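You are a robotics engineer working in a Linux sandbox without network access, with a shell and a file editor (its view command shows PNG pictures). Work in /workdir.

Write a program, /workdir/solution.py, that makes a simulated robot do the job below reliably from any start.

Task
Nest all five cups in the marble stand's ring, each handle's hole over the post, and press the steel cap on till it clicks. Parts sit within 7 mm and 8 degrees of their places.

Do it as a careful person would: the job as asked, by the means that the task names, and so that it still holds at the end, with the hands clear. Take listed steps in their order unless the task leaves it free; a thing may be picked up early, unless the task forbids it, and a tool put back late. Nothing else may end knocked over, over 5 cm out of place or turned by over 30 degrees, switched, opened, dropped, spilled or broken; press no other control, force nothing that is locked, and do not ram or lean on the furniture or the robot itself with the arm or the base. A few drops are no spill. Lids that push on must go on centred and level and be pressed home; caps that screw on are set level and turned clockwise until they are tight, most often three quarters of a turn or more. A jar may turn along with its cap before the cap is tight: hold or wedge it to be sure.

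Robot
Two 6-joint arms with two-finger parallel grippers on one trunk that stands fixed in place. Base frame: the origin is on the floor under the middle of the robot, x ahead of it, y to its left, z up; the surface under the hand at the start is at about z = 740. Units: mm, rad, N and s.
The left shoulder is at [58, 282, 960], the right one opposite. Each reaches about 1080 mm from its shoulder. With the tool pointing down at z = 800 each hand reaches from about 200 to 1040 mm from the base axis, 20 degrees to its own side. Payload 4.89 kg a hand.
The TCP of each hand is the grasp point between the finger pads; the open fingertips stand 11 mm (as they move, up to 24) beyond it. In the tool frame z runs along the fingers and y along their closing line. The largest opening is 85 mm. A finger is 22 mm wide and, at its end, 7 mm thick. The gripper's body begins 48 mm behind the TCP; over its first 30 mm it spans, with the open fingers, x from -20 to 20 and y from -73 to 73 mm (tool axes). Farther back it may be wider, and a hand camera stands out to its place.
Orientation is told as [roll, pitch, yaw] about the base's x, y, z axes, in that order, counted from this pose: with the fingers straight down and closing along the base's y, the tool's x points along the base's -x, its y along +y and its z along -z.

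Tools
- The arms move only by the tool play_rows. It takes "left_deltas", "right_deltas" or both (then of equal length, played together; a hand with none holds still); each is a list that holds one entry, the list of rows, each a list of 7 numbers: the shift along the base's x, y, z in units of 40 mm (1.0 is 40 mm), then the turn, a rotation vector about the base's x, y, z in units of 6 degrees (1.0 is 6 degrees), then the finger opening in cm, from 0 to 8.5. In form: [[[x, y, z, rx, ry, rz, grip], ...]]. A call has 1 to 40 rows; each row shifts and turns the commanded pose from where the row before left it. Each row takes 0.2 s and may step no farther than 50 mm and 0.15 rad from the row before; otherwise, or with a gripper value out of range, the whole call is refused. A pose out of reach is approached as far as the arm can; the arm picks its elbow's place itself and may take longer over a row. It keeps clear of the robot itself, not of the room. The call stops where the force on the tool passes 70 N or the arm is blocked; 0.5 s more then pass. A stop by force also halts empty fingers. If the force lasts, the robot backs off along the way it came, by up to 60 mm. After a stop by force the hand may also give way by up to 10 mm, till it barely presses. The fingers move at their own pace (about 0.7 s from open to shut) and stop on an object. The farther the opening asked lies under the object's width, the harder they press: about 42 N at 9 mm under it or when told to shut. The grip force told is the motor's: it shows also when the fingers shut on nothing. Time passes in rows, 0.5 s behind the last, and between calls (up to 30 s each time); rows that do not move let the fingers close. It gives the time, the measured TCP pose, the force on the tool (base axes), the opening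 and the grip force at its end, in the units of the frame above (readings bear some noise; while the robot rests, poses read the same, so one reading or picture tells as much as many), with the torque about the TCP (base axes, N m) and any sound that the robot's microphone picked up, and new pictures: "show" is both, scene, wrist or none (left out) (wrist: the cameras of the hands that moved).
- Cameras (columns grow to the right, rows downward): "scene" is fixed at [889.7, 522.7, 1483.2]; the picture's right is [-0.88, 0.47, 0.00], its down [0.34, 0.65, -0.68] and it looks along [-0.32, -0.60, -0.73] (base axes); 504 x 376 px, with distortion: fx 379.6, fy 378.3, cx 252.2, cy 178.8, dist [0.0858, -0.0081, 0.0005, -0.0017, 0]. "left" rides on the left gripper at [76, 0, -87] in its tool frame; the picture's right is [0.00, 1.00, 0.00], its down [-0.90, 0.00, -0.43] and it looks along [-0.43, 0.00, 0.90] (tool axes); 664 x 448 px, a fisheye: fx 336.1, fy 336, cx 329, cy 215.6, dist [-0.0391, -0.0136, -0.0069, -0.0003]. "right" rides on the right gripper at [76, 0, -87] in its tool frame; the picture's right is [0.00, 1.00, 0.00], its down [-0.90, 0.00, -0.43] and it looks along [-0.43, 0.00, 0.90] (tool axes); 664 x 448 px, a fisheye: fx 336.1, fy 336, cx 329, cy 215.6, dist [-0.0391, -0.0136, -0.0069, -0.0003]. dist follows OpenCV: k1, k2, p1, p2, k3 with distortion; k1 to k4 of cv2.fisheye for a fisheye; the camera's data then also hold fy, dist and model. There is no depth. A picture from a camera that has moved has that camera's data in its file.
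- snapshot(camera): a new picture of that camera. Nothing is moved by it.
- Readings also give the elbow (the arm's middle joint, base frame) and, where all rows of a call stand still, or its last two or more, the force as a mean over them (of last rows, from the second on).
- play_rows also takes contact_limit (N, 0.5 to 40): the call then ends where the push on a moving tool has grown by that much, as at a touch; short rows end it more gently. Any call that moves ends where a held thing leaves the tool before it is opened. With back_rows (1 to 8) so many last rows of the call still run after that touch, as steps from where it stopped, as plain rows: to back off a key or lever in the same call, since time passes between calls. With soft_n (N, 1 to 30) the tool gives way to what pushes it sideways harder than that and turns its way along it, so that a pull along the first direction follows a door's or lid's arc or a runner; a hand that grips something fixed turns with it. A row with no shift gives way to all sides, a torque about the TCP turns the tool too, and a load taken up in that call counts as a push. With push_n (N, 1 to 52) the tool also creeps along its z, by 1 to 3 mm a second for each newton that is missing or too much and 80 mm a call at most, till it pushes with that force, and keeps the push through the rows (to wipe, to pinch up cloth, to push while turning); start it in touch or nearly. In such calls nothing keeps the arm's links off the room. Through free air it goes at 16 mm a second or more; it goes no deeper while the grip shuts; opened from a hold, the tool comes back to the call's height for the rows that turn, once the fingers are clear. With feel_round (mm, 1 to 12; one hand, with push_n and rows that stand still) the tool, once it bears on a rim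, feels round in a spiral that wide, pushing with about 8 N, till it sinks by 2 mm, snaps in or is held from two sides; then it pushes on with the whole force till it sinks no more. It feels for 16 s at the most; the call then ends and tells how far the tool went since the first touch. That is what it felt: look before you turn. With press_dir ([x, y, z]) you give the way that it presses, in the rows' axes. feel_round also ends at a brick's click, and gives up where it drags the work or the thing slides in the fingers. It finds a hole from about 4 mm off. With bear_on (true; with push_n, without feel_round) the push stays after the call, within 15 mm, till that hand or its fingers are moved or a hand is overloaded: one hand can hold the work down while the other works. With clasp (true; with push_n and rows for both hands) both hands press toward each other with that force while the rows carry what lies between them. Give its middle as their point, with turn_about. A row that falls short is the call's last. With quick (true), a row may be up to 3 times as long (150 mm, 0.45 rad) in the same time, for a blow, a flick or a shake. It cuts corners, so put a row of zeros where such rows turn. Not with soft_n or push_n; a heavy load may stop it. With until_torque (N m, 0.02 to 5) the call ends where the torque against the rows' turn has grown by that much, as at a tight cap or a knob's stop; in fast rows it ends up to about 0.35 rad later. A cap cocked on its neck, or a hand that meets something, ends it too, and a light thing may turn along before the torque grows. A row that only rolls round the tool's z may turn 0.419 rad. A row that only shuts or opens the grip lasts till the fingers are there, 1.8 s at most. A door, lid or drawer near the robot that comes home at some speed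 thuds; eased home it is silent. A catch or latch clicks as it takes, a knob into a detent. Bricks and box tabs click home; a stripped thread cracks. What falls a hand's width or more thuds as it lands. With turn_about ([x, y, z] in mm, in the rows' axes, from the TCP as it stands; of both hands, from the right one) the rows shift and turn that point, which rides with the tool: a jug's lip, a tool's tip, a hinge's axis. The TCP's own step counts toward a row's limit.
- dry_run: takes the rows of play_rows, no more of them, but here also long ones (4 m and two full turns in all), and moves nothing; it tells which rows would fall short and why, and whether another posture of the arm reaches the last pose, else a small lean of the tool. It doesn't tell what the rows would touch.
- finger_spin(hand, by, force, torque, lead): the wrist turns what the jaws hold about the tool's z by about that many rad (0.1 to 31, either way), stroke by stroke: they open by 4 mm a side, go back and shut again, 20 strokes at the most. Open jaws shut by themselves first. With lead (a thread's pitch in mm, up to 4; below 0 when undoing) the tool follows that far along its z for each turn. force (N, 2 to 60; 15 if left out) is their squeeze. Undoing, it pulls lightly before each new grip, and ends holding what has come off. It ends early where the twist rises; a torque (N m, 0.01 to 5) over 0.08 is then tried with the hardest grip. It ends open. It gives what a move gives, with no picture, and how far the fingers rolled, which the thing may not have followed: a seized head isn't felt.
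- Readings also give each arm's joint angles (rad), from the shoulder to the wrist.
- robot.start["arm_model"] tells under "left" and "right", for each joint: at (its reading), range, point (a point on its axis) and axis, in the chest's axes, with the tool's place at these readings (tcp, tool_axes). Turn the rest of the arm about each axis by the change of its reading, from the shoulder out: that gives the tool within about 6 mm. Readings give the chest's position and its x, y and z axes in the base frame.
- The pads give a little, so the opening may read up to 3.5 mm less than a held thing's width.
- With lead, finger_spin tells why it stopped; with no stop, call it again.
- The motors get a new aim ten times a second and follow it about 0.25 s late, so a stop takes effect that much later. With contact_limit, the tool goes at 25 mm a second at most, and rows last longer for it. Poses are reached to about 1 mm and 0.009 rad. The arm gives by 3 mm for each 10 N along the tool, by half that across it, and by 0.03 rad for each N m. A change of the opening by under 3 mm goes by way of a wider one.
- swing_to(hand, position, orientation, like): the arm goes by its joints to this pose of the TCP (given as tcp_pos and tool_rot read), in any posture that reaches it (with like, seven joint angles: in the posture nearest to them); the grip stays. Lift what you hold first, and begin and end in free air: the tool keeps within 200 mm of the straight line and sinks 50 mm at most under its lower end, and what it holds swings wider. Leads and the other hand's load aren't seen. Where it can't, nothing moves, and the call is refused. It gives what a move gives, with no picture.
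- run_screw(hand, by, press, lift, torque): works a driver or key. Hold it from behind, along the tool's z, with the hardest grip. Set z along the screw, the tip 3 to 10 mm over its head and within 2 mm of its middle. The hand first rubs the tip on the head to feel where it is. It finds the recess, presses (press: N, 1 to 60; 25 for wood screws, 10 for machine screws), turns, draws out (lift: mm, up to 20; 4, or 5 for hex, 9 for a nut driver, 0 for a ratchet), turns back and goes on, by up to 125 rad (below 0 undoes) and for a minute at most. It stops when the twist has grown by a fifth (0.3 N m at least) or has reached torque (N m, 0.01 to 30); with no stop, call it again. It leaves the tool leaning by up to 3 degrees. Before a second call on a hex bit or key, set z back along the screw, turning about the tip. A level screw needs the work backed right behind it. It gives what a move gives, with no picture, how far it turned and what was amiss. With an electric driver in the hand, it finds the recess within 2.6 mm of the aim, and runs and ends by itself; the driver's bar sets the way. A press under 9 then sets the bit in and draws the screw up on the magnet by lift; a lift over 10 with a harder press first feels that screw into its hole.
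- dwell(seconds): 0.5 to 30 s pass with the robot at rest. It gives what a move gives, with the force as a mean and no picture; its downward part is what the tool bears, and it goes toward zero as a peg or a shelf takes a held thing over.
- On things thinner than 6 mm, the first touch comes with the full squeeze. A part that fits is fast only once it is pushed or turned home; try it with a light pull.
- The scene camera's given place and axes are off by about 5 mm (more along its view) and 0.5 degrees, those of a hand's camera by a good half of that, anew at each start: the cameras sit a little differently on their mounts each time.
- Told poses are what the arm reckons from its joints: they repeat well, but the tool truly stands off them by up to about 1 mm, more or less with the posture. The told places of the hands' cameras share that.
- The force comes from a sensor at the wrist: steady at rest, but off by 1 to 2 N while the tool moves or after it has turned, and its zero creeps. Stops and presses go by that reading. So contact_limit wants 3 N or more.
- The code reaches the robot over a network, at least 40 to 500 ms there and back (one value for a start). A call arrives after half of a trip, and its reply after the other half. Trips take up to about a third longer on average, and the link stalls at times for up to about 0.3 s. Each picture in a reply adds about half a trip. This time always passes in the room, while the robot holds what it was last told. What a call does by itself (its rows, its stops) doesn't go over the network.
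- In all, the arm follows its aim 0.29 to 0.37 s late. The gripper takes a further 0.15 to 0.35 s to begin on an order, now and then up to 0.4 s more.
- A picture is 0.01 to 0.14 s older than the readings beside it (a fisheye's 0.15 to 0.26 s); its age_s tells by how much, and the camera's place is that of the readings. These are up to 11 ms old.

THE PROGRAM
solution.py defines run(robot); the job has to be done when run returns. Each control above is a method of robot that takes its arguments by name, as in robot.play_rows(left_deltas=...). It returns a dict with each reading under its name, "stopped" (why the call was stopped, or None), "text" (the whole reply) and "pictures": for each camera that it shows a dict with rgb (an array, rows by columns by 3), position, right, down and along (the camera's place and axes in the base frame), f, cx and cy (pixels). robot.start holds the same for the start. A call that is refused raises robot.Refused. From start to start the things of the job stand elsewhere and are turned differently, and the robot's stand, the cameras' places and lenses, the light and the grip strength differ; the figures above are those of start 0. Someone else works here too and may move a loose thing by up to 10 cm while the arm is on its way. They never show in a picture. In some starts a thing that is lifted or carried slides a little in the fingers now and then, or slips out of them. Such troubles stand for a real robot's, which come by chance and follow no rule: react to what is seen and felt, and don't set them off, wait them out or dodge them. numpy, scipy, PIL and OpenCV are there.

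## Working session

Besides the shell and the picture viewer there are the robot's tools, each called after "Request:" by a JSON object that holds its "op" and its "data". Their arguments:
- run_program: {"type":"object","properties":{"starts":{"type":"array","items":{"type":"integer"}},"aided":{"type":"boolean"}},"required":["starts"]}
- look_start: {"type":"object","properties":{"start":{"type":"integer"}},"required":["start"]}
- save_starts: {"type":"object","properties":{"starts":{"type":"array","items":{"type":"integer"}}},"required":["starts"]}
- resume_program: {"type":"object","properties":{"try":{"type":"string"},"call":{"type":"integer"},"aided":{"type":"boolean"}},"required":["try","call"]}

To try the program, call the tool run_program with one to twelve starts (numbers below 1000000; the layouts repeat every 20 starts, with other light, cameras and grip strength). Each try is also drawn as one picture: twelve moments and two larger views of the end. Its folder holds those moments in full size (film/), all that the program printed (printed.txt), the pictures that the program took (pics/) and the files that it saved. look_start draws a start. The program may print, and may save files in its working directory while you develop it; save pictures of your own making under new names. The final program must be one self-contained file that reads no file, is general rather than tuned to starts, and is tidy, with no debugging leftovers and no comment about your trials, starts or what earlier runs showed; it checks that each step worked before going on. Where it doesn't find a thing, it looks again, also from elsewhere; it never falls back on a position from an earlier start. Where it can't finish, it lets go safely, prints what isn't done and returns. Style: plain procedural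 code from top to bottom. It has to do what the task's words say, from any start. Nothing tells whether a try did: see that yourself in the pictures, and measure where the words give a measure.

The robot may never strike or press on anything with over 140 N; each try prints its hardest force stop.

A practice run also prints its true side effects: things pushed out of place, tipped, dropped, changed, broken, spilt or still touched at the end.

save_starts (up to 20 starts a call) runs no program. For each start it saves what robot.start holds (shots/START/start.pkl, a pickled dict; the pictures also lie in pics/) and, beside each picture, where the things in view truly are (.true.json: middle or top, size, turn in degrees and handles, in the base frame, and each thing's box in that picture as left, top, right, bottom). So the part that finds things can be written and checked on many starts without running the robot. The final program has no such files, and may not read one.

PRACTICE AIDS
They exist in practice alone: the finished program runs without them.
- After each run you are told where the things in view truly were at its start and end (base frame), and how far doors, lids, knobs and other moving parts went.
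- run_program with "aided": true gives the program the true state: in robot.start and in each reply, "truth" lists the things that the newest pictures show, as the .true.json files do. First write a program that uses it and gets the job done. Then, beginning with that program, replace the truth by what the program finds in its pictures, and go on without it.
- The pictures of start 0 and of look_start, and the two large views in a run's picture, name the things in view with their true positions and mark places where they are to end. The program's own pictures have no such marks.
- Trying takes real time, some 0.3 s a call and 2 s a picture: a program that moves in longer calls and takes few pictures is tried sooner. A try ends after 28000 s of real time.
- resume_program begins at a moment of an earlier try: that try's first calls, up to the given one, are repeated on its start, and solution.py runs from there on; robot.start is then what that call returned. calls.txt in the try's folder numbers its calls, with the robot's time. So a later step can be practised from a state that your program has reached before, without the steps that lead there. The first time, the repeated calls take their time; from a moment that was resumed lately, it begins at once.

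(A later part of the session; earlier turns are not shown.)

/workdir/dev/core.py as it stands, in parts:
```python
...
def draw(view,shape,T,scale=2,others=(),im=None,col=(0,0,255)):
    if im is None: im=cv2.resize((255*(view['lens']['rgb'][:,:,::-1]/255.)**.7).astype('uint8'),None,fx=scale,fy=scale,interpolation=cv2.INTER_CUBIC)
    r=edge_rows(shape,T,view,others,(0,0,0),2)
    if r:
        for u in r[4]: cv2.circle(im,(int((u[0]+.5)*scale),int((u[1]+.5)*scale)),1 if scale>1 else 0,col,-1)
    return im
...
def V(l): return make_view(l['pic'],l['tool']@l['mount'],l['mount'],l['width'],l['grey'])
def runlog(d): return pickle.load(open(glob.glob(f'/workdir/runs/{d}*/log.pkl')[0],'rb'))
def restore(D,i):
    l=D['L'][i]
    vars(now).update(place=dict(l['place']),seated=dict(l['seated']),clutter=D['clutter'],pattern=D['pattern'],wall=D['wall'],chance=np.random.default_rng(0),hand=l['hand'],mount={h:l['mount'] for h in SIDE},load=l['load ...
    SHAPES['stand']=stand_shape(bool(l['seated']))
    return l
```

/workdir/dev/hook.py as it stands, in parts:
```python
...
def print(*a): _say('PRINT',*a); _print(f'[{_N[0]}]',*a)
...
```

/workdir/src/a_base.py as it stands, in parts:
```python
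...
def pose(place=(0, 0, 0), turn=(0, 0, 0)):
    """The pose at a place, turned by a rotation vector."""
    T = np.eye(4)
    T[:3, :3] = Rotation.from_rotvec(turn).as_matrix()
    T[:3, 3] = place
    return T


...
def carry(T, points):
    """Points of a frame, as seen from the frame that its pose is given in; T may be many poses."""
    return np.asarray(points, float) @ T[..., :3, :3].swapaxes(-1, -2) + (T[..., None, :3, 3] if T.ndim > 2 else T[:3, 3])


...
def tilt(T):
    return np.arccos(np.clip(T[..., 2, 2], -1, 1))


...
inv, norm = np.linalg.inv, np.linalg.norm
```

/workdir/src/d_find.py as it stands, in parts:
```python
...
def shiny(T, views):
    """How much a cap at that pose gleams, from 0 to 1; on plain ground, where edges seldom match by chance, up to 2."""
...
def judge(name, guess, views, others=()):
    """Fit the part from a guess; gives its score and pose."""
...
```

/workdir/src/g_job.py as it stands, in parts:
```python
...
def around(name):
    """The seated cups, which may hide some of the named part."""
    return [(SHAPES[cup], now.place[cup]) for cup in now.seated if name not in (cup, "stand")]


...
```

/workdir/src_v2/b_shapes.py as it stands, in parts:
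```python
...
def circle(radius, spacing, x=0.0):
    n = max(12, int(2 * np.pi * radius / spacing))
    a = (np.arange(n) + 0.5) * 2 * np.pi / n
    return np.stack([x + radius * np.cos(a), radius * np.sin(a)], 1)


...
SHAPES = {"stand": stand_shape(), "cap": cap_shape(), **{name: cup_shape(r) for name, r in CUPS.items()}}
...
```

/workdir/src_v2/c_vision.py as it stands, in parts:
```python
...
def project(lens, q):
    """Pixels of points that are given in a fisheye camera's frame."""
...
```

Request:
{"op": "run_program", "data": {"starts": [85,86,87,88,89,75,76], "aided": true}}

```text
start 85: the program ran to its end; ended at 1220 s after 421 calls; force stops 0; side effects: none; picture: runs/016_start85/film.png
truly, at the start (base frame, mm): marble cup stand middle [844.0, 19.0, 788.0], turned 1.0 degrees; black nesting cup middle [523.0, -23.0, 763.0], turned -40.0 degrees; blue nesting cup middle [661.0, 257.0, 768.0], turned -89.0 degrees; purple nesting cup middle [861.0, 153.0, 764.0], turned -11.0 degrees; pink nesting cup middle [723.0, -208.0, 768.0], turned -27.0 degrees; white nesting cup middle [505.0, 285.0, 763.0], turned 41.0 degrees; steel end cap middle [529.0, 110.0, 752.0], turned 41.0 degrees; wafer roll middle [666.0, 452.0, 783.0], turned -90.0 degrees; wafer roll middle [702.0, 452.0, 783.0], turned -90.0 degrees; stand pillar middle [618.0, 452.0, 789.0], turned -90.0 degrees; wafer roll middle [738.0, 452.0, 783.0], turned -90.0 degrees; wafer roll middle [774.0, 452.0, 783.0], turned -90.0 degrees; stand pillar middle [566.0, 452.0, 789.0], turned -90.0 degrees; cream drying mat middle [727.0, -151.0, 742.0], turned -88.0 degrees; green drying mat middle [669.0, 255.0, 742.0], turned -83.0 degrees; topping board middle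 [701.0, 500.0, 755.0], turned -90.0 degrees
truly, at the end (base frame, mm): marble cup stand middle [844.0, 19.0, 788.0], turned 1.0 degrees; black nesting cup middle [842.0, 19.0, 781.0], turned 0.0 degrees; blue nesting cup middle [845.0, 19.0, 785.0], turned 1.0 degrees; purple nesting cup middle [440.0, -29.0, 763.0], turned 91.0 degrees; pink nesting cup middle [440.0, -24.0, 767.0], turned 91.0 degrees; white nesting cup middle [505.0, 285.0, 763.0], turned 41.0 degrees; steel end cap middle [529.0, 110.0, 752.0], turned 41.0 degrees; purple t-shirt middle [389.0, -607.0, 771.0], its own corners (two of the hem, then the upper outer ends) [[333.0, -686.0, 742.0], [311.0, -512.0, 745.0], [380.0, -541.0, 741.0], [389.0, -629.0, 741.0]], the middle of its top edge [406.0, -533.0, 746.0], 19% lying open; pink ice cream ball middle [576.0, 540.0, 771.0], turned -20.0 degrees; stand pillar middle [566.0, 452.0, 789.0], turned -90.0 degrees
[121] purple: it slipped out of the fingers
[175] pink: it slipped out of the fingers
[216] pink: it slipped out of the fingers
[265] pink: it did not sit right on the stand
[419] the purple is nowhere to be seen
[421] Not done: purple, pink, white, cap

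start 86: the program ran to its end; ended at 839 s after 331 calls; force stops 0; side effects: none; picture: runs/016_start86/film.png
truly, at the start (base frame, mm): marble cup stand middle [443.0, 38.0, 788.0], turned -71.0 degrees; black nesting cup middle [656.0, -232.0, 768.0], turned -174.0 degrees; blue nesting cup middle [584.0, 242.0, 768.0], turned -99.0 degrees; purple nesting cup middle [712.0, 224.0, 768.0], turned 62.0 degrees; pink nesting cup middle [724.0, -59.0, 763.0], turned 40.0 degrees; white nesting cup middle [401.0, 282.0, 749.0], turned 129.0 degrees; steel end cap middle [439.0, -302.0, 752.0], turned 90.0 degrees; cream drying mat middle [643.0, -241.0, 742.0], turned -94.0 degrees; wafer roll middle [616.0, 402.0, 783.0], turned -90.0 degrees; wafer roll middle [652.0, 402.0, 783.0], turned -90.0 degrees; stand pillar middle [568.0, 402.0, 789.0], turned -90.0 degrees; wafer roll middle [688.0, 402.0, 783.0], turned -90.0 degrees; wafer roll middle [724.0, 402.0, 783.0], turned -90.0 degrees; stand pillar middle [516.0, 402.0, 789.0], turned -90.0 degrees; green drying mat middle [592.0, 240.0, 742.0], turned -93.0 degrees; topping board middle [651.0, 450.0, 755.0], turned -90.0 degrees
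truly, at the end (base frame, mm): marble cup stand middle [443.0, 38.0, 788.0], turned -71.0 degrees; black nesting cup middle [442.0, 40.0, 781.0], turned -71.0 degrees; blue nesting cup middle [442.0, 37.0, 785.0], turned -71.0 degrees; purple nesting cup middle [446.0, 35.0, 789.0], turned -71.0 degrees; pink nesting cup middle [447.0, 30.0, 793.0], turned -71.0 degrees; white nesting cup middle [448.0, 27.0, 797.0], turned -71.0 degrees; steel end cap middle [463.0, -17.0, 835.0], turned 135.0 degrees; purple t-shirt middle [339.0, -657.0, 771.0], its own corners (two of the hem, then the upper outer ends) [[283.0, -736.0, 742.0], [261.0, -562.0, 745.0], [330.0, -591.0, 741.0], [339.0, -679.0, 741.0]], the middle of its top edge [356.0, -583.0, 746.0], 19% lying open; pink ice cream ball middle [526.0, 490.0, 771.0], turned -20.0 degrees; stand pillar middle [516.0, 402.0, 789.0], turned -90.0 degrees; purple ice cream ball middle [596.0, 490.0, 771.0], turned 120.0 degrees; checked dishcloth middle [601.0, -650.0, 742.0], its own corners [[464.0, -521.0, 741.0], [462.0, -781.0, 741.0], [739.0, -786.0, 741.0], [735.0, -514.0, 741.0]], 97% lying open; stand pillar middle [568.0, 402.0, 789.0], turned -90.0 degrees
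[82] blue: it has moved
[144] purple: drill drop
[158] purple: it did not sit right on the stand
[331] The five cups are nested and the cap has clicked home.

start 87: the program ran to its end; ended at 1341 s after 453 calls; force stops 2, the hardest at 81 N; side effects: cone leaflet was pushed out of place; picture: runs/016_start87/film.png
truly, at the start (base frame, mm): marble cup stand middle [857.0, 28.0, 788.0], turned -99.0 degrees; black nesting cup middle [884.0, -175.0, 764.0], turned 9.0 degrees; blue nesting cup middle [667.0, 256.0, 768.0], turned 89.0 degrees; purple nesting cup middle [891.0, 229.0, 763.0], turned -107.0 degrees; pink nesting cup middle [675.0, -313.0, 768.0], turned -127.0 degrees; white nesting cup middle [574.0, 133.0, 768.0], turned -105.0 degrees; steel end cap middle [431.0, -262.0, 752.0], turned -92.0 degrees; stand pillar middle [566.0, 402.0, 789.0], turned -90.0 degrees; stand pillar middle [618.0, 402.0, 789.0], turned -90.0 degrees; green drying mat middle [686.0, 243.0, 742.0], turned -88.0 degrees; wafer roll middle [666.0, 402.0, 783.0], turned -90.0 degrees; wafer roll middle [702.0, 402.0, 783.0], turned -90.0 degrees; cream drying mat middle [715.0, -271.0, 742.0], turned -75.0 degrees; wafer roll middle [738.0, 402.0, 783.0], turned -90.0 degrees; pink ice cream ball middle [576.0, 490.0, 771.0], turned -20.0 degrees; wafer roll middle [774.0, 402.0, 783.0], turned -90.0 degrees
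truly, at the end (base frame, mm): marble cup stand middle [857.0, 28.0, 788.0], turned -99.0 degrees; black nesting cup middle [858.0, 30.0, 781.0], turned -99.0 degrees; blue nesting cup middle [857.0, 28.0, 785.0], turned -100.0 degrees; purple nesting cup middle [857.0, 25.0, 789.0], turned -100.0 degrees; pink nesting cup middle [857.0, 22.0, 793.0], turned -100.0 degrees; white nesting cup middle [856.0, 18.0, 797.0], turned -99.0 degrees; steel end cap middle [901.0, -14.0, 770.0], turned 9.0 degrees; purple t-shirt middle [389.0, -657.0, 771.0], its own corners (two of the hem, then the upper outer ends) [[333.0, -736.0, 742.0], [311.0, -562.0, 745.0], [380.0, -591.0, 741.0], [389.0, -679.0, 741.0]], the middle of its top edge [406.0, -583.0, 746.0], 19% lying open; pink ice cream ball middle [574.0, 490.0, 771.0], turned -20.0 degrees; stand pillar middle [564.0, 402.0, 789.0], turned -90.0 degrees
[260] cap: drill drop
[451] the cap is nowhere to be seen
[453] Not done: cap

start 88: the program ran to its end; ended at 1362 s after 485 calls; force stops 0; side effects: none; picture: runs/016_start88/film.png
truly, at the start (base frame, mm): marble cup stand middle [838.0, 87.0, 788.0], turned 168.0 degrees; black nesting cup middle [441.0, 2.0, 763.0], turned -126.0 degrees; blue nesting cup middle [769.0, 343.0, 768.0], turned -90.0 degrees; purple nesting cup middle [890.0, 355.0, 768.0], turned 101.0 degrees; pink nesting cup middle [643.0, 131.0, 763.0], turned -65.0 degrees; white nesting cup middle [556.0, 317.0, 763.0], turned -38.0 degrees; steel end cap middle [825.0, -184.0, 757.0], turned -62.0 degrees; stand pillar middle [616.0, 502.0, 789.0], turned -90.0 degrees; cream drying mat middle [723.0, -176.0, 742.0], turned -114.0 degrees; stand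 pillar middle [668.0, 502.0, 789.0], turned -90.0 degrees; wafer roll middle [716.0, 502.0, 783.0], turned -90.0 degrees; pink ice cream ball middle [626.0, 590.0, 771.0], turned -20.0 degrees; wafer roll middle [752.0, 502.0, 783.0], turned -90.0 degrees; green drying mat middle [777.0, 342.0, 742.0], turned -84.0 degrees; wafer roll middle [788.0, 502.0, 783.0], turned -90.0 degrees; purple ice cream ball middle [696.0, 590.0, 771.0], turned 120.0 degrees
truly, at the end (base frame, mm): marble cup stand middle [838.0, 87.0, 788.0], turned 168.0 degrees; black nesting cup middle [839.0, 87.0, 781.0], turned 169.0 degrees; blue nesting cup middle [838.0, 87.0, 785.0], turned 169.0 degrees; purple nesting cup middle [835.0, 88.0, 789.0], turned 168.0 degrees; pink nesting cup middle [830.0, 89.0, 793.0], turned 166.0 degrees; white nesting cup middle [830.0, 97.0, 797.0], turned 152.0 degrees; steel end cap middle [781.0, 99.0, 836.0], turned -45.0 degrees; purple t-shirt middle [439.0, -557.0, 771.0], its own corners (two of the hem, then the upper outer ends) [[383.0, -636.0, 742.0], [361.0, -462.0, 745.0], [430.0, -491.0, 741.0], [439.0, -579.0, 741.0]], the middle of its top edge [456.0, -483.0, 746.0], 19% lying open; stand pillar middle [616.0, 502.0, 789.0], turned -90.0 degrees; pink ice cream ball middle [626.0, 590.0, 771.0], turned -20.0 degrees
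[146] blue: it did not sit right on the stand
[329] white: drill drop
[485] The five cups are nested and the cap has clicked home.

start 89: the program ran to its end; ended at 1134 s after 478 calls; force stops 0; side effects: none; picture: runs/016_start89/film.png
truly, at the start (base frame, mm): marble cup stand middle [676.0, 5.0, 788.0], turned -90.0 degrees; black nesting cup middle [839.0, -273.0, 765.0], turned -15.0 degrees; blue nesting cup middle [686.0, 232.0, 768.0], turned -94.0 degrees; purple nesting cup middle [823.0, 111.0, 763.0], turned -105.0 degrees; pink nesting cup middle [516.0, -346.0, 763.0], turned -38.0 degrees; white nesting cup middle [477.0, 152.0, 763.0], turned -60.0 degrees; steel end cap middle [566.0, -111.0, 752.0], turned -13.0 degrees; cream drying mat middle [658.0, -259.0, 742.0], turned -89.0 degrees; green drying mat middle [693.0, 231.0, 742.0], turned -88.0 degrees; stand pillar middle [618.0, 402.0, 789.0], turned -90.0 degrees; stand pillar middle [566.0, 402.0, 789.0], turned -90.0 degrees; wafer roll middle [666.0, 402.0, 783.0], turned -90.0 degrees; wafer roll middle [702.0, 402.0, 783.0], turned -90.0 degrees; wafer roll middle [738.0, 402.0, 783.0], turned -90.0 degrees; wafer roll middle [774.0, 402.0, 783.0], turned -90.0 degrees; topping board middle [701.0, 450.0, 755.0], turned -90.0 degrees
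truly, at the end (base frame, mm): marble cup stand middle [676.0, 5.0, 788.0], turned -90.0 degrees; black nesting cup middle [676.0, 8.0, 781.0], turned -90.0 degrees; blue nesting cup middle [676.0, 4.0, 785.0], turned -89.0 degrees; purple nesting cup middle [676.0, 1.0, 789.0], turned -89.0 degrees; pink nesting cup middle [676.0, -3.0, 793.0], turned -90.0 degrees; white nesting cup middle [676.0, -7.0, 797.0], turned -90.0 degrees; steel end cap middle [676.0, -53.0, 835.0], turned -6.0 degrees; purple t-shirt middle [389.0, -657.0, 771.0], its own corners (two of the hem, then the upper outer ends) [[333.0, -736.0, 742.0], [311.0, -562.0, 745.0], [380.0, -591.0, 741.0], [389.0, -679.0, 741.0]], the middle of its top edge [406.0, -583.0, 746.0], 19% lying open; pink ice cream ball middle [576.0, 490.0, 771.0], turned -20.0 degrees; stand pillar middle [566.0, 402.0, 789.0], turned -90.0 degrees
[44] black: it slipped out of the fingers
[64] black: drill drop
[78] black: it did not sit right on the stand
[102] black: the fingers met something
[198] purple: it slipped out of the fingers
[293] white: it slipped out of the fingers
[315] white: it slipped out of the fingers
[361] white: the fingers met something
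[478] The five cups are nested and the cap has clicked home.

start 75: the program ran to its end; ended at 1043 s after 398 calls; force stops 0; side effects: none; picture: runs/016_start75/film.png
truly, at the start (base frame, mm): marble cup stand middle [674.0, -9.0, 788.0], turned 36.0 degrees; black nesting cup middle [799.0, -320.0, 768.0], turned -99.0 degrees; blue nesting cup middle [793.0, 279.0, 768.0], turned -174.0 degrees; purple nesting cup middle [882.0, 116.0, 764.0], turned -56.0 degrees; pink nesting cup middle [577.0, -314.0, 768.0], turned 29.0 degrees; white nesting cup middle [498.0, -10.0, 763.0], turned -172.0 degrees; steel end cap middle [842.0, -67.0, 752.0], turned -89.0 degrees; green drying mat middle [701.0, 219.0, 742.0], turned -91.0 degrees; wafer roll middle [666.0, 402.0, 783.0], turned -90.0 degrees; stand pillar middle [618.0, 402.0, 789.0], turned -90.0 degrees; wafer roll middle [702.0, 402.0, 783.0], turned -90.0 degrees; wafer roll middle [738.0, 402.0, 783.0], turned -90.0 degrees; stand pillar middle [566.0, 402.0, 789.0], turned -90.0 degrees; wafer roll middle [774.0, 402.0, 783.0], turned -90.0 degrees; cream drying mat middle [685.0, -246.0, 742.0], turned -83.0 degrees; topping board middle [701.0, 450.0, 755.0], turned -90.0 degrees
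truly, at the end (base frame, mm): marble cup stand middle [674.0, -9.0, 788.0], turned 36.0 degrees; black nesting cup middle [672.0, -11.0, 781.0], turned 36.0 degrees; blue nesting cup middle [675.0, -9.0, 785.0], turned 36.0 degrees; purple nesting cup middle [678.0, -8.0, 789.0], turned 35.0 degrees; pink nesting cup middle [680.0, -5.0, 793.0], turned 37.0 degrees; white nesting cup middle [684.0, -2.0, 797.0], turned 36.0 degrees; steel end cap middle [721.0, 24.0, 835.0], turned -159.0 degrees; purple t-shirt middle [389.0, -657.0, 771.0], its own corners (two of the hem, then the upper outer ends) [[333.0, -736.0, 742.0], [311.0, -562.0, 745.0], [380.0, -591.0, 741.0], [389.0, -679.0, 741.0]], the middle of its top edge [406.0, -583.0, 746.0], 19% lying open; pink ice cream ball middle [576.0, 490.0, 771.0], turned -20.0 degrees; stand pillar middle [566.0, 402.0, 789.0], turned -90.0 degrees
[83] blue: it slipped out of the fingers
[268] cap: it slipped out of the fingers
[398] The five cups are nested and the cap has clicked home.

start 76: the program ran to its end; ended at 639 s after 249 calls; force stops 0; side effects: none; picture: runs/016_start76/film.png
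truly, at the start (base frame, mm): marble cup stand middle [840.0, -91.0, 788.0], turned 96.0 degrees; black nesting cup middle [563.0, -134.0, 763.0], turned -79.0 degrees; blue nesting cup middle [737.0, 130.0, 768.0], turned -93.0 degrees; purple nesting cup middle [849.0, 105.0, 768.0], turned 104.0 degrees; pink nesting cup middle [707.0, -143.0, 763.0], turned 66.0 degrees; white nesting cup middle [598.0, 39.0, 768.0], turned 172.0 degrees; steel end cap middle [568.0, -344.0, 752.0], turned 145.0 degrees; stand pillar middle [616.0, 302.0, 789.0], turned -90.0 degrees; stand pillar middle [668.0, 302.0, 789.0], turned -90.0 degrees; wafer roll middle [716.0, 302.0, 783.0], turned -90.0 degrees; cream drying mat middle [734.0, -360.0, 742.0], turned -100.0 degrees; pink ice cream ball middle [626.0, 390.0, 771.0], turned -20.0 degrees; wafer roll middle [752.0, 302.0, 783.0], turned -90.0 degrees; green drying mat middle [745.0, 128.0, 742.0], turned -87.0 degrees; purple ice cream ball middle [696.0, 390.0, 771.0], turned 120.0 degrees; wafer roll middle [788.0, 302.0, 783.0], turned -90.0 degrees
truly, at the end (base frame, mm): marble cup stand middle [840.0, -91.0, 788.0], turned 96.0 degrees; black nesting cup middle [841.0, -94.0, 781.0], turned 97.0 degrees; blue nesting cup middle [841.0, -91.0, 785.0], turned 97.0 degrees; purple nesting cup middle [841.0, -88.0, 789.0], turned 97.0 degrees; pink nesting cup middle [840.0, -82.0, 793.0], turned 98.0 degrees; white nesting cup middle [840.0, -79.0, 797.0], turned 97.0 degrees; steel end cap middle [834.0, -34.0, 835.0], turned -54.0 degrees; purple t-shirt middle [439.0, -757.0, 771.0], its own corners (two of the hem, then the upper outer ends) [[383.0, -836.0, 742.0], [362.0, -662.0, 745.0], [430.0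, -691.0, 741.0], [439.0, -778.0, 741.0]], the middle of its top edge [457.0, -682.0, 746.0], 19% lying open
[249] The five cups are nested and the cap has clicked home.
```

```bash
cd /workdir && sed -n '/DRILL drop/,$p' runs/016_start88/log.txt | cut -c1-200 | head -50; echo; sed -n '/DRILL high/,+14p' runs/016_start88/log.txt | cut -c1-200
```

```text
[327 t890] DRILL drop white
[329 t895] PRINT white: drill drop
[337 t919] match white [77, 78] 0.35 [863.9, 78.6, 819.5] h164.5 t2.2 ERR [-2.7, -8.1, -2.0] truth h152.0 t0 7s
[337 t919] SURVEY
[357 t968] sight white 3 [299.2, -169.6, 757.9] h91.5 t98.6 ERR [-554.5, -228.8, -46.8] truth h152.0 t0 9s
[363 t994] match white [85, 86] 0.21 [313.0, -98.3, 756.3] h91.2 t96.7 ERR [-540.6, -157.0, -45.8] truth h152.0 t0 2s
[371 t1019] match white [87, 88] 0.12 [325.6, 9.9, 751.1] h116.1 t102.0 ERR [-501.5, -42.0, -48.8] truth h152.0 t0 1s
[380 t1045] match white [89, 90] 0.25 [564.1, -534.5, 750.0] h94.1 t104.5 ERR [-246.5, -590.8, -42.9] truth h152.0 t0 4s
[388 t1077] match white [91, 92] 0.41 [787.7, 41.0, 757.7] h-39.5 t87.3 ERR [-34.7, -35.9, -79.2] truth h152.0 t0 7s
[394 t1096] match white [93, 94] 0.46 [805.1, 151.4, 759.2] h-11.3 t89.7 ERR [-1.6, 26.3, -64.7] truth h152.0 t0 7s
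[400 t1116] match white [95, 96] 0.51 [864.2, 78.6, 818.3] h164.9 t3.8 ERR [-2.4, -7.2, -3.0] truth h152.0 t0 6s
[400 t1116] SURVEY
[420 t1162] sight white 3 [298.5, 244.1, 755.3] h-91.5 t99.3 ERR [-555.2, 109.6, -50.9] truth h152.0 t0 13s
[428 t1198] match white [103, 104] 0.06 [235.0, 251.5, 764.9] h75.2 t87.8 ERR [-562.9, 185.9, -38.1] truth h152.0 t0 1s
[436 t1224] match white [105, 106] 0.14 [293.5, -113.1, 757.2] h93.6 t99.7 ERR [-516.3, -170.7, -30.2] truth h152.0 t0 2s
[442 t1241] match white [107, 108] 0.17 [299.9, -301.0, 752.2] h-89.5 t103.1 ERR [-552.1, -437.4, -42.1] truth h152.0 t0 2s
[450 t1269] match white [109, 110] 0.44 [864.3, 78.9, 819.7] h164.8 t2.5 ERR [-2.4, -8.3, -2.0] truth h152.0 t0 7s
[450 t1269]  follow stand [109, 110] True [0.54, 0.54] [865.5, 81.7, 758.8] h168.1 t0.1 ERR [0.1, 0.5, 0.2] truth h168.0 t0
[450 t1269]  misfit white [ 1.9  3.2 -1.1]
[461 t1311] match cap [111, 112, 113] 1.10 [825.3, -183.9, 768.2] h0.0 t0.3 ERR [0.3, 0.0, -0.8] truth h-62.0 t0 0s
[461 t1311]  misfit cap [286.7 286.7 -79.2]
[461 t1311] PLAN cap right size 23.2 seats True cost 1.2 lean 15/15 target [781.5, 99.6, 846.7] h-116.9 t0.1 0.2s
[464 t1317]  follow cap [111, 112, 113, 114] True [0.57, 0.59] [825.4, -183.9, 768.2] h-132.8 t0.4 ERR [0.3, 0.0, -0.8] truth h-62.0 t0
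[466 t1321]  follow cap [111, 112, 113, 114, 115] True [0.54, 0.58] [825.4, -183.7, 768.2] h-132.8 t0.8 ERR [0.3, 0.1, -0.8] truth h-62.0 t0
[469 t1326] PUT_CAP_ON
[472 t1332]  hold 116 [0.32, 0.4, 0.36, 0.31] inhand [4.9, 0.0, 6.5] [0.0, -28.5, -0.0] ERR [0.5, -0.0, 3.6] truth h-46.0 t1 rel [0.5, 3.3, 40.2]
[472 t1332]  follow stand [116] True [0.48, 0.49] [865.4, 81.8, 758.3] h168.2 t0.3 ERR [-0.0, 0.7, -0.2] truth h168.0 t0
[474 t1336]  hold 117 [0.42, 0.48, 0.42, 0.49] inhand [2.4, -0.0, 7.7] [0.1, -15.4, -0.0] ERR [0.1, 0.8, 1.9] truth h-45.0 t14 rel [-1.2, -3.6, -4.1]
[476 t1338]    call right [779.8, 96.1, 855.9] F [-0.2, 0.6, 0.8] w 23.1 {'contact_limit': 4} ['stopped in row 12 (right hand): the force on the tool changed by as mu']
[477 t1342]  hold 118 [0.52, 0.55, 0.56, 0.49] inhand [2.9, -0.0, 7.3] [0.1, -15.8, -0.0] ERR [0.9, 1.1, 1.6] truth h-46.0 t1 rel [-0.4, -0.3, -20.7]
[477 t1342]  misfit cap [0.4 0.6 3.3]
[479 t1346] PRESS_CAP
[482 t1349]    call right [782.8, 101.4, 874.4] F [-0.2, -1.1, 1.5] w 0.0 {'contact_limit': 4} ['heard: snap', 'stopped in row 12 (right hand): the force on the tool changed by as mu']
[483 t1353]  misfit cap [0.7 0.6 1.7]
[485 t1362] PRINT The five cups are nested and the cap has clicked home.

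[135 t373] DRILL high blue
[135 t373]  misfit blue [ 1.4  1.6 -0.5]
[135 t373]  misfit blue [ 1.4  1.6 -0.5]
[135 t373] PLAN blue right size 14.0 seats True cost 7.5 lean 15/15 target [865.4, 81.7, 808.5] h168.1 t0.3 5.5s
[141 t399]  follow blue [30, 31, 32] True [0.64, 0.64] [864.2, 82.9, 807.5] h168.6 t0.2 ERR [-0.3, 0.4, -0.5] truth h169.0 t0
[143 t404]  follow blue [30, 31, 32, 33] True [0.62, 0.64] [864.1, 82.9, 807.5] h168.7 t0.2 ERR [-0.4, 0.4, -0.4] truth h169.0 t0
[146 t409] PRINT blue: it did not sit right on the stand
[146 t409] STEP_BACK
[146 t409] SET_DOWN
[151 t423]    call right [591.0, -162.0, 806.7] F [0.0, -0.2, 0.0] w 14.0 {'contact_limit': 4} ['stopped in row 18 (right hand): the force on the tool changed by as mu']
[161 t454] match stand [34, 35] 0.56 [865.5, 81.7, 758.9] h168.1 t0.3 ERR [-0.0, 0.5, 0.3] truth h168.0 t0 0s
[161 t454]  follow stand [34, 35] True [0.58, 0.58] [865.5, 81.7, 758.8] h168.1 t0.2 ERR [-0.0, 0.5, 0.2] truth h168.0 t0
[167 t469] match black [36, 37] 0.65 [864.2, 83.2, 803.3] h168.5 t0.4 ERR [-0.5, 0.4, -0.7] truth h168.0 t0 0s
[167 t469]  follow stand [36, 37] True [0.29, 0.46] [865.5, 81.9, 758.3] h168.2 t0.1 ERR [0.0, 0.5, -0.2] truth h168.0 t0
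[167 t469]  misfit black [ 1.6  1.8 -1. ]
```

```bash
cd /workdir && sed -n '/DRILL drop/,$p' runs/016_start87/log.txt | cut -c1-220 | head -60; echo; sed -n '/DRILL high/,$p' runs/016_start85/log.txt | cut -c1-200 | head -40
```

```text
[258 t635] DRILL drop cap
[260 t638] PRINT cap: drill drop
[269 t661] match cap [68, 69, 70] 0.29 [898.8, -51.2, 752.8] h-16.1 t65.9 ERR [-12.4, -33.3, -22.1] truth h9.0 t180 31s
[269 t661] SURVEY
[289 t733] sight cap 3 [867.7, 20.2, 740.4] h179.9 t172.6 ERR [-34.9, 33.9, -17.7] truth h9.0 t180 13s
[298 t770] match cap [77, 78, 79] 0.37 [900.7, 117.8, 811.6] h-113.8 t61.3 ERR [7.8, 138.6, 35.9] truth h9.0 t180 36s
[308 t823]    call right [285.8, -466.4, 890.3] F [-0.2, -0.7, -0.1] w 85.2 {} ['time: 826.3\nleft_tcp_pos: [301.4, 619.9, 1060.0]\nleft_tool_rot: [-0.00']
[309 t826]    call right [285.9, -466.4, 890.2] F [0.0, -0.7, -0.2] w 85.2 {} ['time: 827.2\nleft_tcp_pos: [301.4, 619.9, 1060.0]\nleft_tool_rot: [-0.00']
[309 t827] match cap [80, 81] 0.13 [252.6, -446.8, 758.4] h-172.4 t70.3 ERR [-637.1, -432.8, -15.6] truth h9.0 t180 3s
[318 t856] match cap [82, 83, 84] 0.29 [255.1, -372.9, 756.5] h-161.7 t62.4 ERR [-635.3, -358.4, -19.0] truth h9.0 t180 3s
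[327 t885] match cap [85, 86, 87] 0.34 [834.7, -99.7, 817.7] h100.3 t111.4 ERR [-65.6, -74.5, 52.0] truth h9.0 t180 26s
[327 t885] SURVEY
[347 t951] sight cap 3 [737.8, 411.0, 750.6] h-72.4 t99.0 ERR [-164.9, 413.3, -17.5] truth h9.0 t180 13s
[356 t984] match cap [94, 95, 96] 0.31 [838.3, 536.6, 753.7] h142.6 t98.7 ERR [-73.8, 554.9, -14.4] truth h9.0 t180 5s
[365 t1013] match cap [97, 98, 99] 0.30 [566.7, 401.7, 766.7] h-0.0 t0.4 ERR [-334.4, 415.7, -15.3] truth h9.0 t180 5s
[367 t1019]    call left [945.7, 674.5, 902.2] F [0.0, -3.6, 2.8] w 84.4 {} ['stops so far: 1, the hardest at 70 N', 'stopped in row 20 (left hand): the force on the tool passed its limit ']
[368 t1025]    call left [943.9, 673.5, 902.8] F [1.2, -3.4, 2.0] w 85.2 {} ['stops so far: 1, the hardest at 70 N']
[369 t1026]    call left [948.0, 680.4, 902.8] F [-1.0, -4.7, 3.3] w 83.6 {} ['stops so far: 2, the hardest at 81 N', 'stopped in row 5 (left hand): the force on the tool passed its limit a']
[370 t1028]    call left [947.1, 678.9, 903.4] F [0.7, -5.1, 3.2] w 84.4 {} ['stops so far: 2, the hardest at 81 N']
[371 t1029]    call left [946.9, 677.7, 892.7] F [-18.2, -20.1, 46.4] w 81.6 {} ['stops so far: 2, the hardest at 81 N']
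[372 t1032]    call left [946.8, 677.8, 892.6] F [-18.1, -19.9, 46.1] w 81.6 {} ['stops so far: 2, the hardest at 81 N']
[373 t1033]    call left [829.9, -7.2, 812.0] F [4.3, -0.7, 32.3] w 85.5 {} ['stops so far: 2, the hardest at 81 N']
[374 t1040]    call left [827.9, -5.9, 872.9] F [4.2, -2.4, -0.5] w 85.2 {} ['stops so far: 2, the hardest at 81 N']
[375 t1041]    call left [849.1, 11.6, 830.7] F [-0.1, -0.5, 0.7] w 85.2 {} ['stops so far: 2, the hardest at 81 N']
[376 t1047]    call left [849.0, 11.6, 830.9] F [-0.5, -0.3, 0.6] w 85.2 {'show': 'wrist'} ['stops so far: 2, the hardest at 81 N']
[377 t1048]    call left [848.8, 11.7, 888.6] F [-0.9, -0.6, 0.2] w 85.2 {} ['stops so far: 2, the hardest at 81 N']
[378 t1049]    call left [300.2, 618.8, 1060.0] F [4.9, -2.5, -3.5] w 85.2 {} ['stops so far: 2, the hardest at 81 N']
[379 t1057]    call right [301.1, -620.0, 1059.9] F [-0.4, 0.0, -0.4] w 85.2 {} ['stops so far: 2, the hardest at 81 N']
[380 t1058]    call right [856.2, -41.5, 825.7] F [0.3, -0.4, 0.1] w 85.2 {} ['stops so far: 2, the hardest at 81 N']
[381 t1065]    call right [856.3, -41.5, 826.0] F [0.1, -0.6, -0.1] w 85.2 {'show': 'wrist'} ['stops so far: 2, the hardest at 81 N']
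[381 t1066] match cap [100, 101] 0.43 [899.3, -44.2, 759.1] h-32.5 t63.5 ERR [-11.6, -25.9, -16.2] truth h9.0 t180 18s
[382 t1066]    call right [855.9, -41.0, 887.9] F [0.5, -0.5, -0.4] w 85.2 {} ['stops so far: 2, the hardest at 81 N']
[383 t1086]    call right [876.9, -59.8, 828.9] F [1.1, -0.2, -1.2] w 85.2 {} ['stops so far: 2, the hardest at 81 N']
[384 t1088]    call right [876.9, -59.9, 829.0] F [1.6, -0.3, -1.3] w 85.2 {'show': 'wrist'} ['stops so far: 2, the hardest at 81 N']
[385 t1089]    call right [877.0, -59.9, 889.8] F [1.1, -0.7, -1.8] w 85.2 {} ['stops so far: 2, the hardest at 81 N']
[386 t1091]    call right [854.8, -30.8, 820.6] F [-2.5, 0.8, 0.9] w 85.2 {} ['stops so far: 2, the hardest at 81 N']
[387 t1099]    call right [854.8, -30.7, 820.8] F [-2.4, 0.9, 0.9] w 85.2 {'show': 'wrist'} ['stops so far: 2, the hardest at 81 N']
[388 t1100]    call right [854.6, -30.9, 890.4] F [-2.8, 0.9, 0.8] w 85.2 {} ['stops so far: 2, the hardest at 81 N']
[389 t1102]    call right [880.4, -57.3, 829.5] F [-1.6, 0.6, 1.0] w 85.2 {} ['stops so far: 2, the hardest at 81 N']
[390 t1104]    call right [880.4, -57.3, 829.6] F [-1.7, 1.1, 1.2] w 85.2 {'show': 'wrist'} ['stops so far: 2, the hardest at 81 N']
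[390 t1105] match cap [102, 103, 104] 0.25 [895.3, -48.9, 763.7] h-172.4 t118.8 ERR [-16.2, -35.6, -0.5] truth h9.0 t180 25s
[390 t1105] SURVEY
[391 t1105]    call right [879.9, -57.4, 890.2] F [-1.3, 0.8, 0.8] w 85.2 {} ['stops so far: 2, the hardest at 81 N']
[392 t1132]    call right [419.4, -89.6, 980.3] F [-0.4, 0.5, -0.6] w 85.2 {} ['stops so far: 2, the hardest at 81 N']
[393 t1137]    call right [419.4, -89.6, 980.3] F [-0.5, 0.2, -0.5] w 85.2 {'show': 'wrist'} ['stops so far: 2, the hardest at 81 N']
[394 t1138]    call right [419.4, -89.6, 980.3] F [0.1, 0.1, -0.6] w 85.2 {} ['stops so far: 2, the hardest at 81 N']
[395 t1139]    call right [630.1, -90.2, 980.1] F [-0.3, 0.3, -0.2] w 85.2 {} ['stops so far: 2, the hardest at 81 N']
[396 t1142]    call right [630.0, -90.3, 980.1] F [0.1, 0.1, -0.4] w 85.2 {'show': 'wrist'} ['stops so far: 2, the hardest at 81 N']
[397 t1143]    call right [630.0, -90.3, 980.0] F [-0.2, 0.1, -0.4] w 85.2 {} ['stops so far: 2, the hardest at 81 N']
[398 t1144]    call right [838.9, -90.5, 980.0] F [-0.4, 0.3, -0.3] w 85.2 {} ['stops so far: 2, the hardest at 81 N']
[399 t1147]    call right [838.9, -90.5, 980.0] F [-0.3, -0.1, -0.6] w 85.2 {'show': 'wrist'} ['stops so far: 2, the hardest at 81 N']
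[400 t1148]    call right [838.9, -90.5, 980.0] F [-0.4, 0.0, -0.6] w 85.2 {} ['stops so far: 2, the hardest at 81 N']
[401 t1149]    call right [301.6, -619.1, 1061.5] F [0.2, 0.2, -0.7] w 85.2 {} ['stops so far: 2, the hardest at 81 N']
[402 t1156]    call left [300.3, 618.7, 1059.9] F [5.1, -2.0, -3.6] w 85.2 {} ['stops so far: 2, the hardest at 81 N']
[403 t1157]    call left [420.7, 91.0, 979.5] F [5.4, -2.4, -3.2] w 85.2 {} ['stops so far: 2, the hardest at 81 N']
[404 t1162]    call left [420.7, 91.1, 979.5] F [5.2, -2.5, -3.4] w 85.2 {'show': 'wrist'} ['stops so far: 2, the hardest at 81 N']
[405 t1163]    call left [420.7, 91.1, 979.5] F [5.4, -2.6, -3.3] w 85.2 {} ['stops so far: 2, the hardest at 81 N']
[406 t1165]    call left [630.1, 90.1, 980.8] F [5.1, -2.0, -3.3] w 85.2 {} ['stops so far: 2, the hardest at 81 N']
[407 t1168]    call left [630.1, 90.1, 980.8] F [5.5, -2.1, -3.5] w 85.2 {'show': 'wrist'} ['stops so far: 2, the hardest at 81 N']
[408 t1168]    call left [630.1, 90.1, 980.8] F [5.5, -1.9, -3.6] w 85.2 {} ['stops so far: 2, the hardest at 81 N']

[255 t710] DRILL high pink
[255 t710]  misfit pink [ 1.4  1.9 -0.4]
[255 t710]  misfit pink [ 1.4  1.9 -0.4]
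[255 t710] PLAN pink left size 14.0 seats True cost 6.1 lean 15/15 target [816.1, 18.6, 817.2] h0.4 t0.3 2.5s
[260 t733]  follow pink [64, 65, 66] True [0.62, 0.56] [817.4, 17.5, 816.1] h0.9 t0.3 ERR [0.3, -1.0, 0.3] truth h1.0 t0
[262 t738]  follow pink [64, 65, 66, 67] True [0.54, 0.56] [817.4, 17.5, 816.3] h0.9 t0.1 ERR [0.2, -0.8, 0.4] truth h1.0 t0
[265 t744] PRINT pink: it did not sit right on the stand
[265 t744] STEP_BACK
[265 t744] SET_DOWN
[269 t753]    call left [439.8, -6.0, 810.8] F [-0.3, -0.2, -0.1] w 14.1 {'contact_limit': 4} ['stopped in row 17 (left hand): the force on the tool changed by as muc']
[277 t778] match stand [68, 69] 0.46 [816.0, 18.4, 758.8] h0.3 t0.1 ERR [-0.1, -0.4, 0.4] truth h1.0 t0 2s
[277 t778]  follow stand [68, 69] True [0.54, 0.58] [816.0, 18.4, 758.9] h0.3 t0.1 ERR [-0.1, -0.4, 0.4] truth h1.0 t0
[283 t796] match purple [70, 71] 0.00 [818.3, 16.3, 813.7] h1.5 t4.3 ERR [407.9, 46.2, 25.4] truth h91.0 t0 0s
[283 t796] SURVEY
[303 t846] sight purple 3 [342.1, -516.0, 765.2] h-30.3 t123.4 ERR [-80.3, -519.5, 14.8] truth h91.0 t0 2s
[309 t868] match purple [78, 79] 0.23 [293.2, -594.2, 768.8] h-87.5 t89.5 ERR [-122.5, -594.8, -1.6] truth h91.0 t0 5s
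[315 t887] match purple [80, 81] 0.39 [449.6, -552.5, 778.3] h-46.4 t77.6 ERR [13.2, -559.7, 1.4] truth h91.0 t0 5s
[321 t906] match purple [82, 83] 0.26 [322.7, -603.6, 789.4] h153.0 t40.9 ERR [-124.5, -569.1, -11.6] truth h91.0 t0 5s
[327 t926] match purple [84, 85] 0.37 [345.7, -660.0, 803.4] h-144.9 t43.0 ERR [-99.5, -636.7, 2.2] truth h91.0 t0 5s
[333 t946] match purple [86, 87] 0.21 [362.4, -619.2, 773.8] h-19.9 t106.5 ERR [-54.8, -621.8, 8.5] truth h91.0 t0 5s
[339 t971] match purple [88, 89] 0.00 [816.4, 18.4, 815.8] h1.6 t5.6 ERR [405.9, 47.0, 27.3] truth h91.0 t0 0s
[339 t971] SURVEY
[359 t1017] sight purple 3 [440.0, -61.0, 785.3] h89.1 t0.9 ERR [0.4, -0.2, -0.2] truth h91.0 t0 3s
[367 t1047] match purple [96, 97] 0.26 [440.7, -61.5, 785.8] h89.6 t0.5 ERR [1.0, -0.9, 0.0] truth h91.0 t0 4s
[373 t1068] match purple [98, 99] 0.25 [346.0, -607.1, 780.2] h4.2 t79.0 ERR [-64.6, -598.5, 1.7] truth h91.0 t0 3s
[379 t1086] match purple [100, 101] 0.28 [298.0, -616.7, 771.4] h-74.0 t91.0 ERR [-111.7, -610.1, -1.7] truth h91.0 t0 3s
[387 t1118] match purple [102, 103] 0.00 [817.7, 16.6, 814.2] h1.6 t4.6 ERR [407.3, 46.6, 25.7] truth h91.0 t0 0s
[387 t1118] SURVEY
[407 t1168] sight purple 1 [406.6, -517.7, 800.7] h-58.0 t36.6 ERR [-24.5, -497.4, 0.8] truth h91.0 t0 2s
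[413 t1189] match purple [110, 111] 0.19 [404.2, -534.3, 770.0] h165.2 t105.1 ERR [-72.1, -518.5, 1.5] truth h91.0 t0 3s
[419 t1210] match purple [112, 113] 0.00 [817.6, 17.0, 814.3] h2.3 t5.1 ERR [407.0, 46.7, 25.6] truth h91.0 t0 0s
[419 t1210] PRINT the purple is nowhere to be seen
[421 t1220] PRINT Not done: purple, pink, white, cap
```

```bash
cd /workdir && cat > dev/t52.py <<'E'
exec(open('/workdir/dev/core.py').read())
D=runlog('016_start87')
ims=[]
for i in (68,69,70,101):
    l=D['L'][i]; v=V(l); t=l['truth']['cap']; print(i,l['tool'][:3,3],t['centre'],t['tilt'])
    T=pose(np.add(t['centre'],(0,0,-12)),np.pi*Y)
    im=draw(v,SHAPES['cap'],pose(),1); u=project(v['lens'],carry(inv(v['eye']),t['centre'])); cv2.circle(im,tuple(int(a) for a in u),40,(0,0,255),1)
    ims.append(im)
cv2.imwrite('/workdir/dev/o.png',np.vstack([np.hstack(ims[:2]),np.hstack(ims[2:])]))
l=restore(D,70); views=[V(D['L'][i]) for i in (68,69,70)]
s,F=judge('cap',T,views,around('cap')); print(s,F[:3,3],np.degrees(tilt(F)),shiny(F,views))
E
python dev/t52.py; grep -h -A3 "cap: it slipped" runs/01[3-6]*/log.txt | cut -c1-170 | grep -v "call\|PRINT"; grep -h -B1 "it slipped" runs/01[5-6]*/log.txt | grep call | cut -c1-120
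```

```text
68 [859.9 -13.3 834.7] [901.0, -14.0, 770.0] 180
69 [824.  -10.6 823.2] [901.0, -14.0, 770.0] 180
70 [858.1 -43.  825.7] [901.0, -14.0, 770.0] 180
101 [856.3 -41.5 826. ] [901.0, -14.0, 770.0] 180
0.22631697074867765 [900.76 -13.39 758.54] 177.6800753644037 0.6000000238418579
[1066 t2611] match stand [279, 280] 0.52 [726.1, 79.4, 758.0] h-89.1 t0.1 ERR [-0.5, -0.7, -0.5] truth h-89.0 t0 0s
[1066 t2611]  follow stand [279, 280] True [0.54, 0.55] [726.1, 79.4, 758.0] h-89.1 t0.1 ERR [-0.5, -0.7, -0.5] truth h-89.0 t0
[1075 t2633] match cap [281, 282, 283] 0.27 [435.9, 134.5, 750.5] h-63.3 t87.8 ERR [-1.7, -0.7, -2.0] truth h105.0 t90 2s
--
[393 t907] match cap [107, 108, 109] 0.47 [533.5, 111.3, 763.3] h114.9 t0.2 ERR [-0.4, -0.7, -0.7] truth h37.0 t0 1s
[393 t907] SURVEY
[413 t948] sight cap 1 [533.3, 111.4, 763.1] h2.3 t1.4 ERR [-0.8, -0.8, -0.9] truth h37.0 t0 5s
--
[444 t1033] match cap [121, 122, 123] 0.48 [533.6, 112.4, 763.1] h109.0 t0.5 ERR [-0.3, -0.6, -0.9] truth h35.0 t0 1s
--
[280 t673] match cap [71, 72, 73] 0.54 [834.4, -15.6, 740.0] h169.5 t179.5 ERR [0.3, -0.6, 0.0] truth h117.0 t180 6s
[291 t710] match cap [74, 75, 76] 0.52 [834.7, -15.3, 739.9] h169.6 t178.8 ERR [0.5, -0.5, -0.1] truth h117.0 t180 29s
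[146 t374]    call left [759.0, 65.9, 884.6] F [1.2, 0.7, 0.7] w 0.0 {} ['stopped in row 22 (left hand): the held thing 
[51 t158]    call right [748.4, -98.1, 868.7] F [0.5, -0.4, 0.0] w 0.0 {} ['stopped in row 11 (right hand): the held thi
[67 t197]    call right [741.1, -55.2, 871.1] F [0.6, -1.2, 0.6] w 0.0 {} ['stopped in row 14 (right hand): the held thi
[443 t1090]    call right [486.3, -30.4, 882.6] F [-0.4, 0.3, -0.2] w 0.0 {} ['stopped in row 5 (right hand): the held t
[506 t1268]    call right [453.8, 228.1, 872.1] F [-0.1, -0.7, 0.0] w 0.0 {} ['stopped in row 16 (right hand): the held 
[140 t351]    call left [809.1, 139.3, 878.7] F [-1.6, 1.7, 0.9] w 0.0 {} ['stopped in row 32 (left hand): the held thin
[175 t489]    call right [868.1, -109.0, 890.3] F [-0.1, -1.2, 0.0] w 0.0 {} ['stopped in row 8 (right hand): the held t
[198 t460]    call left [799.9, -23.8, 886.7] F [0.3, 0.3, 1.0] w 0.0 {} ['stopped in row 7 (left hand): the held thing 
```

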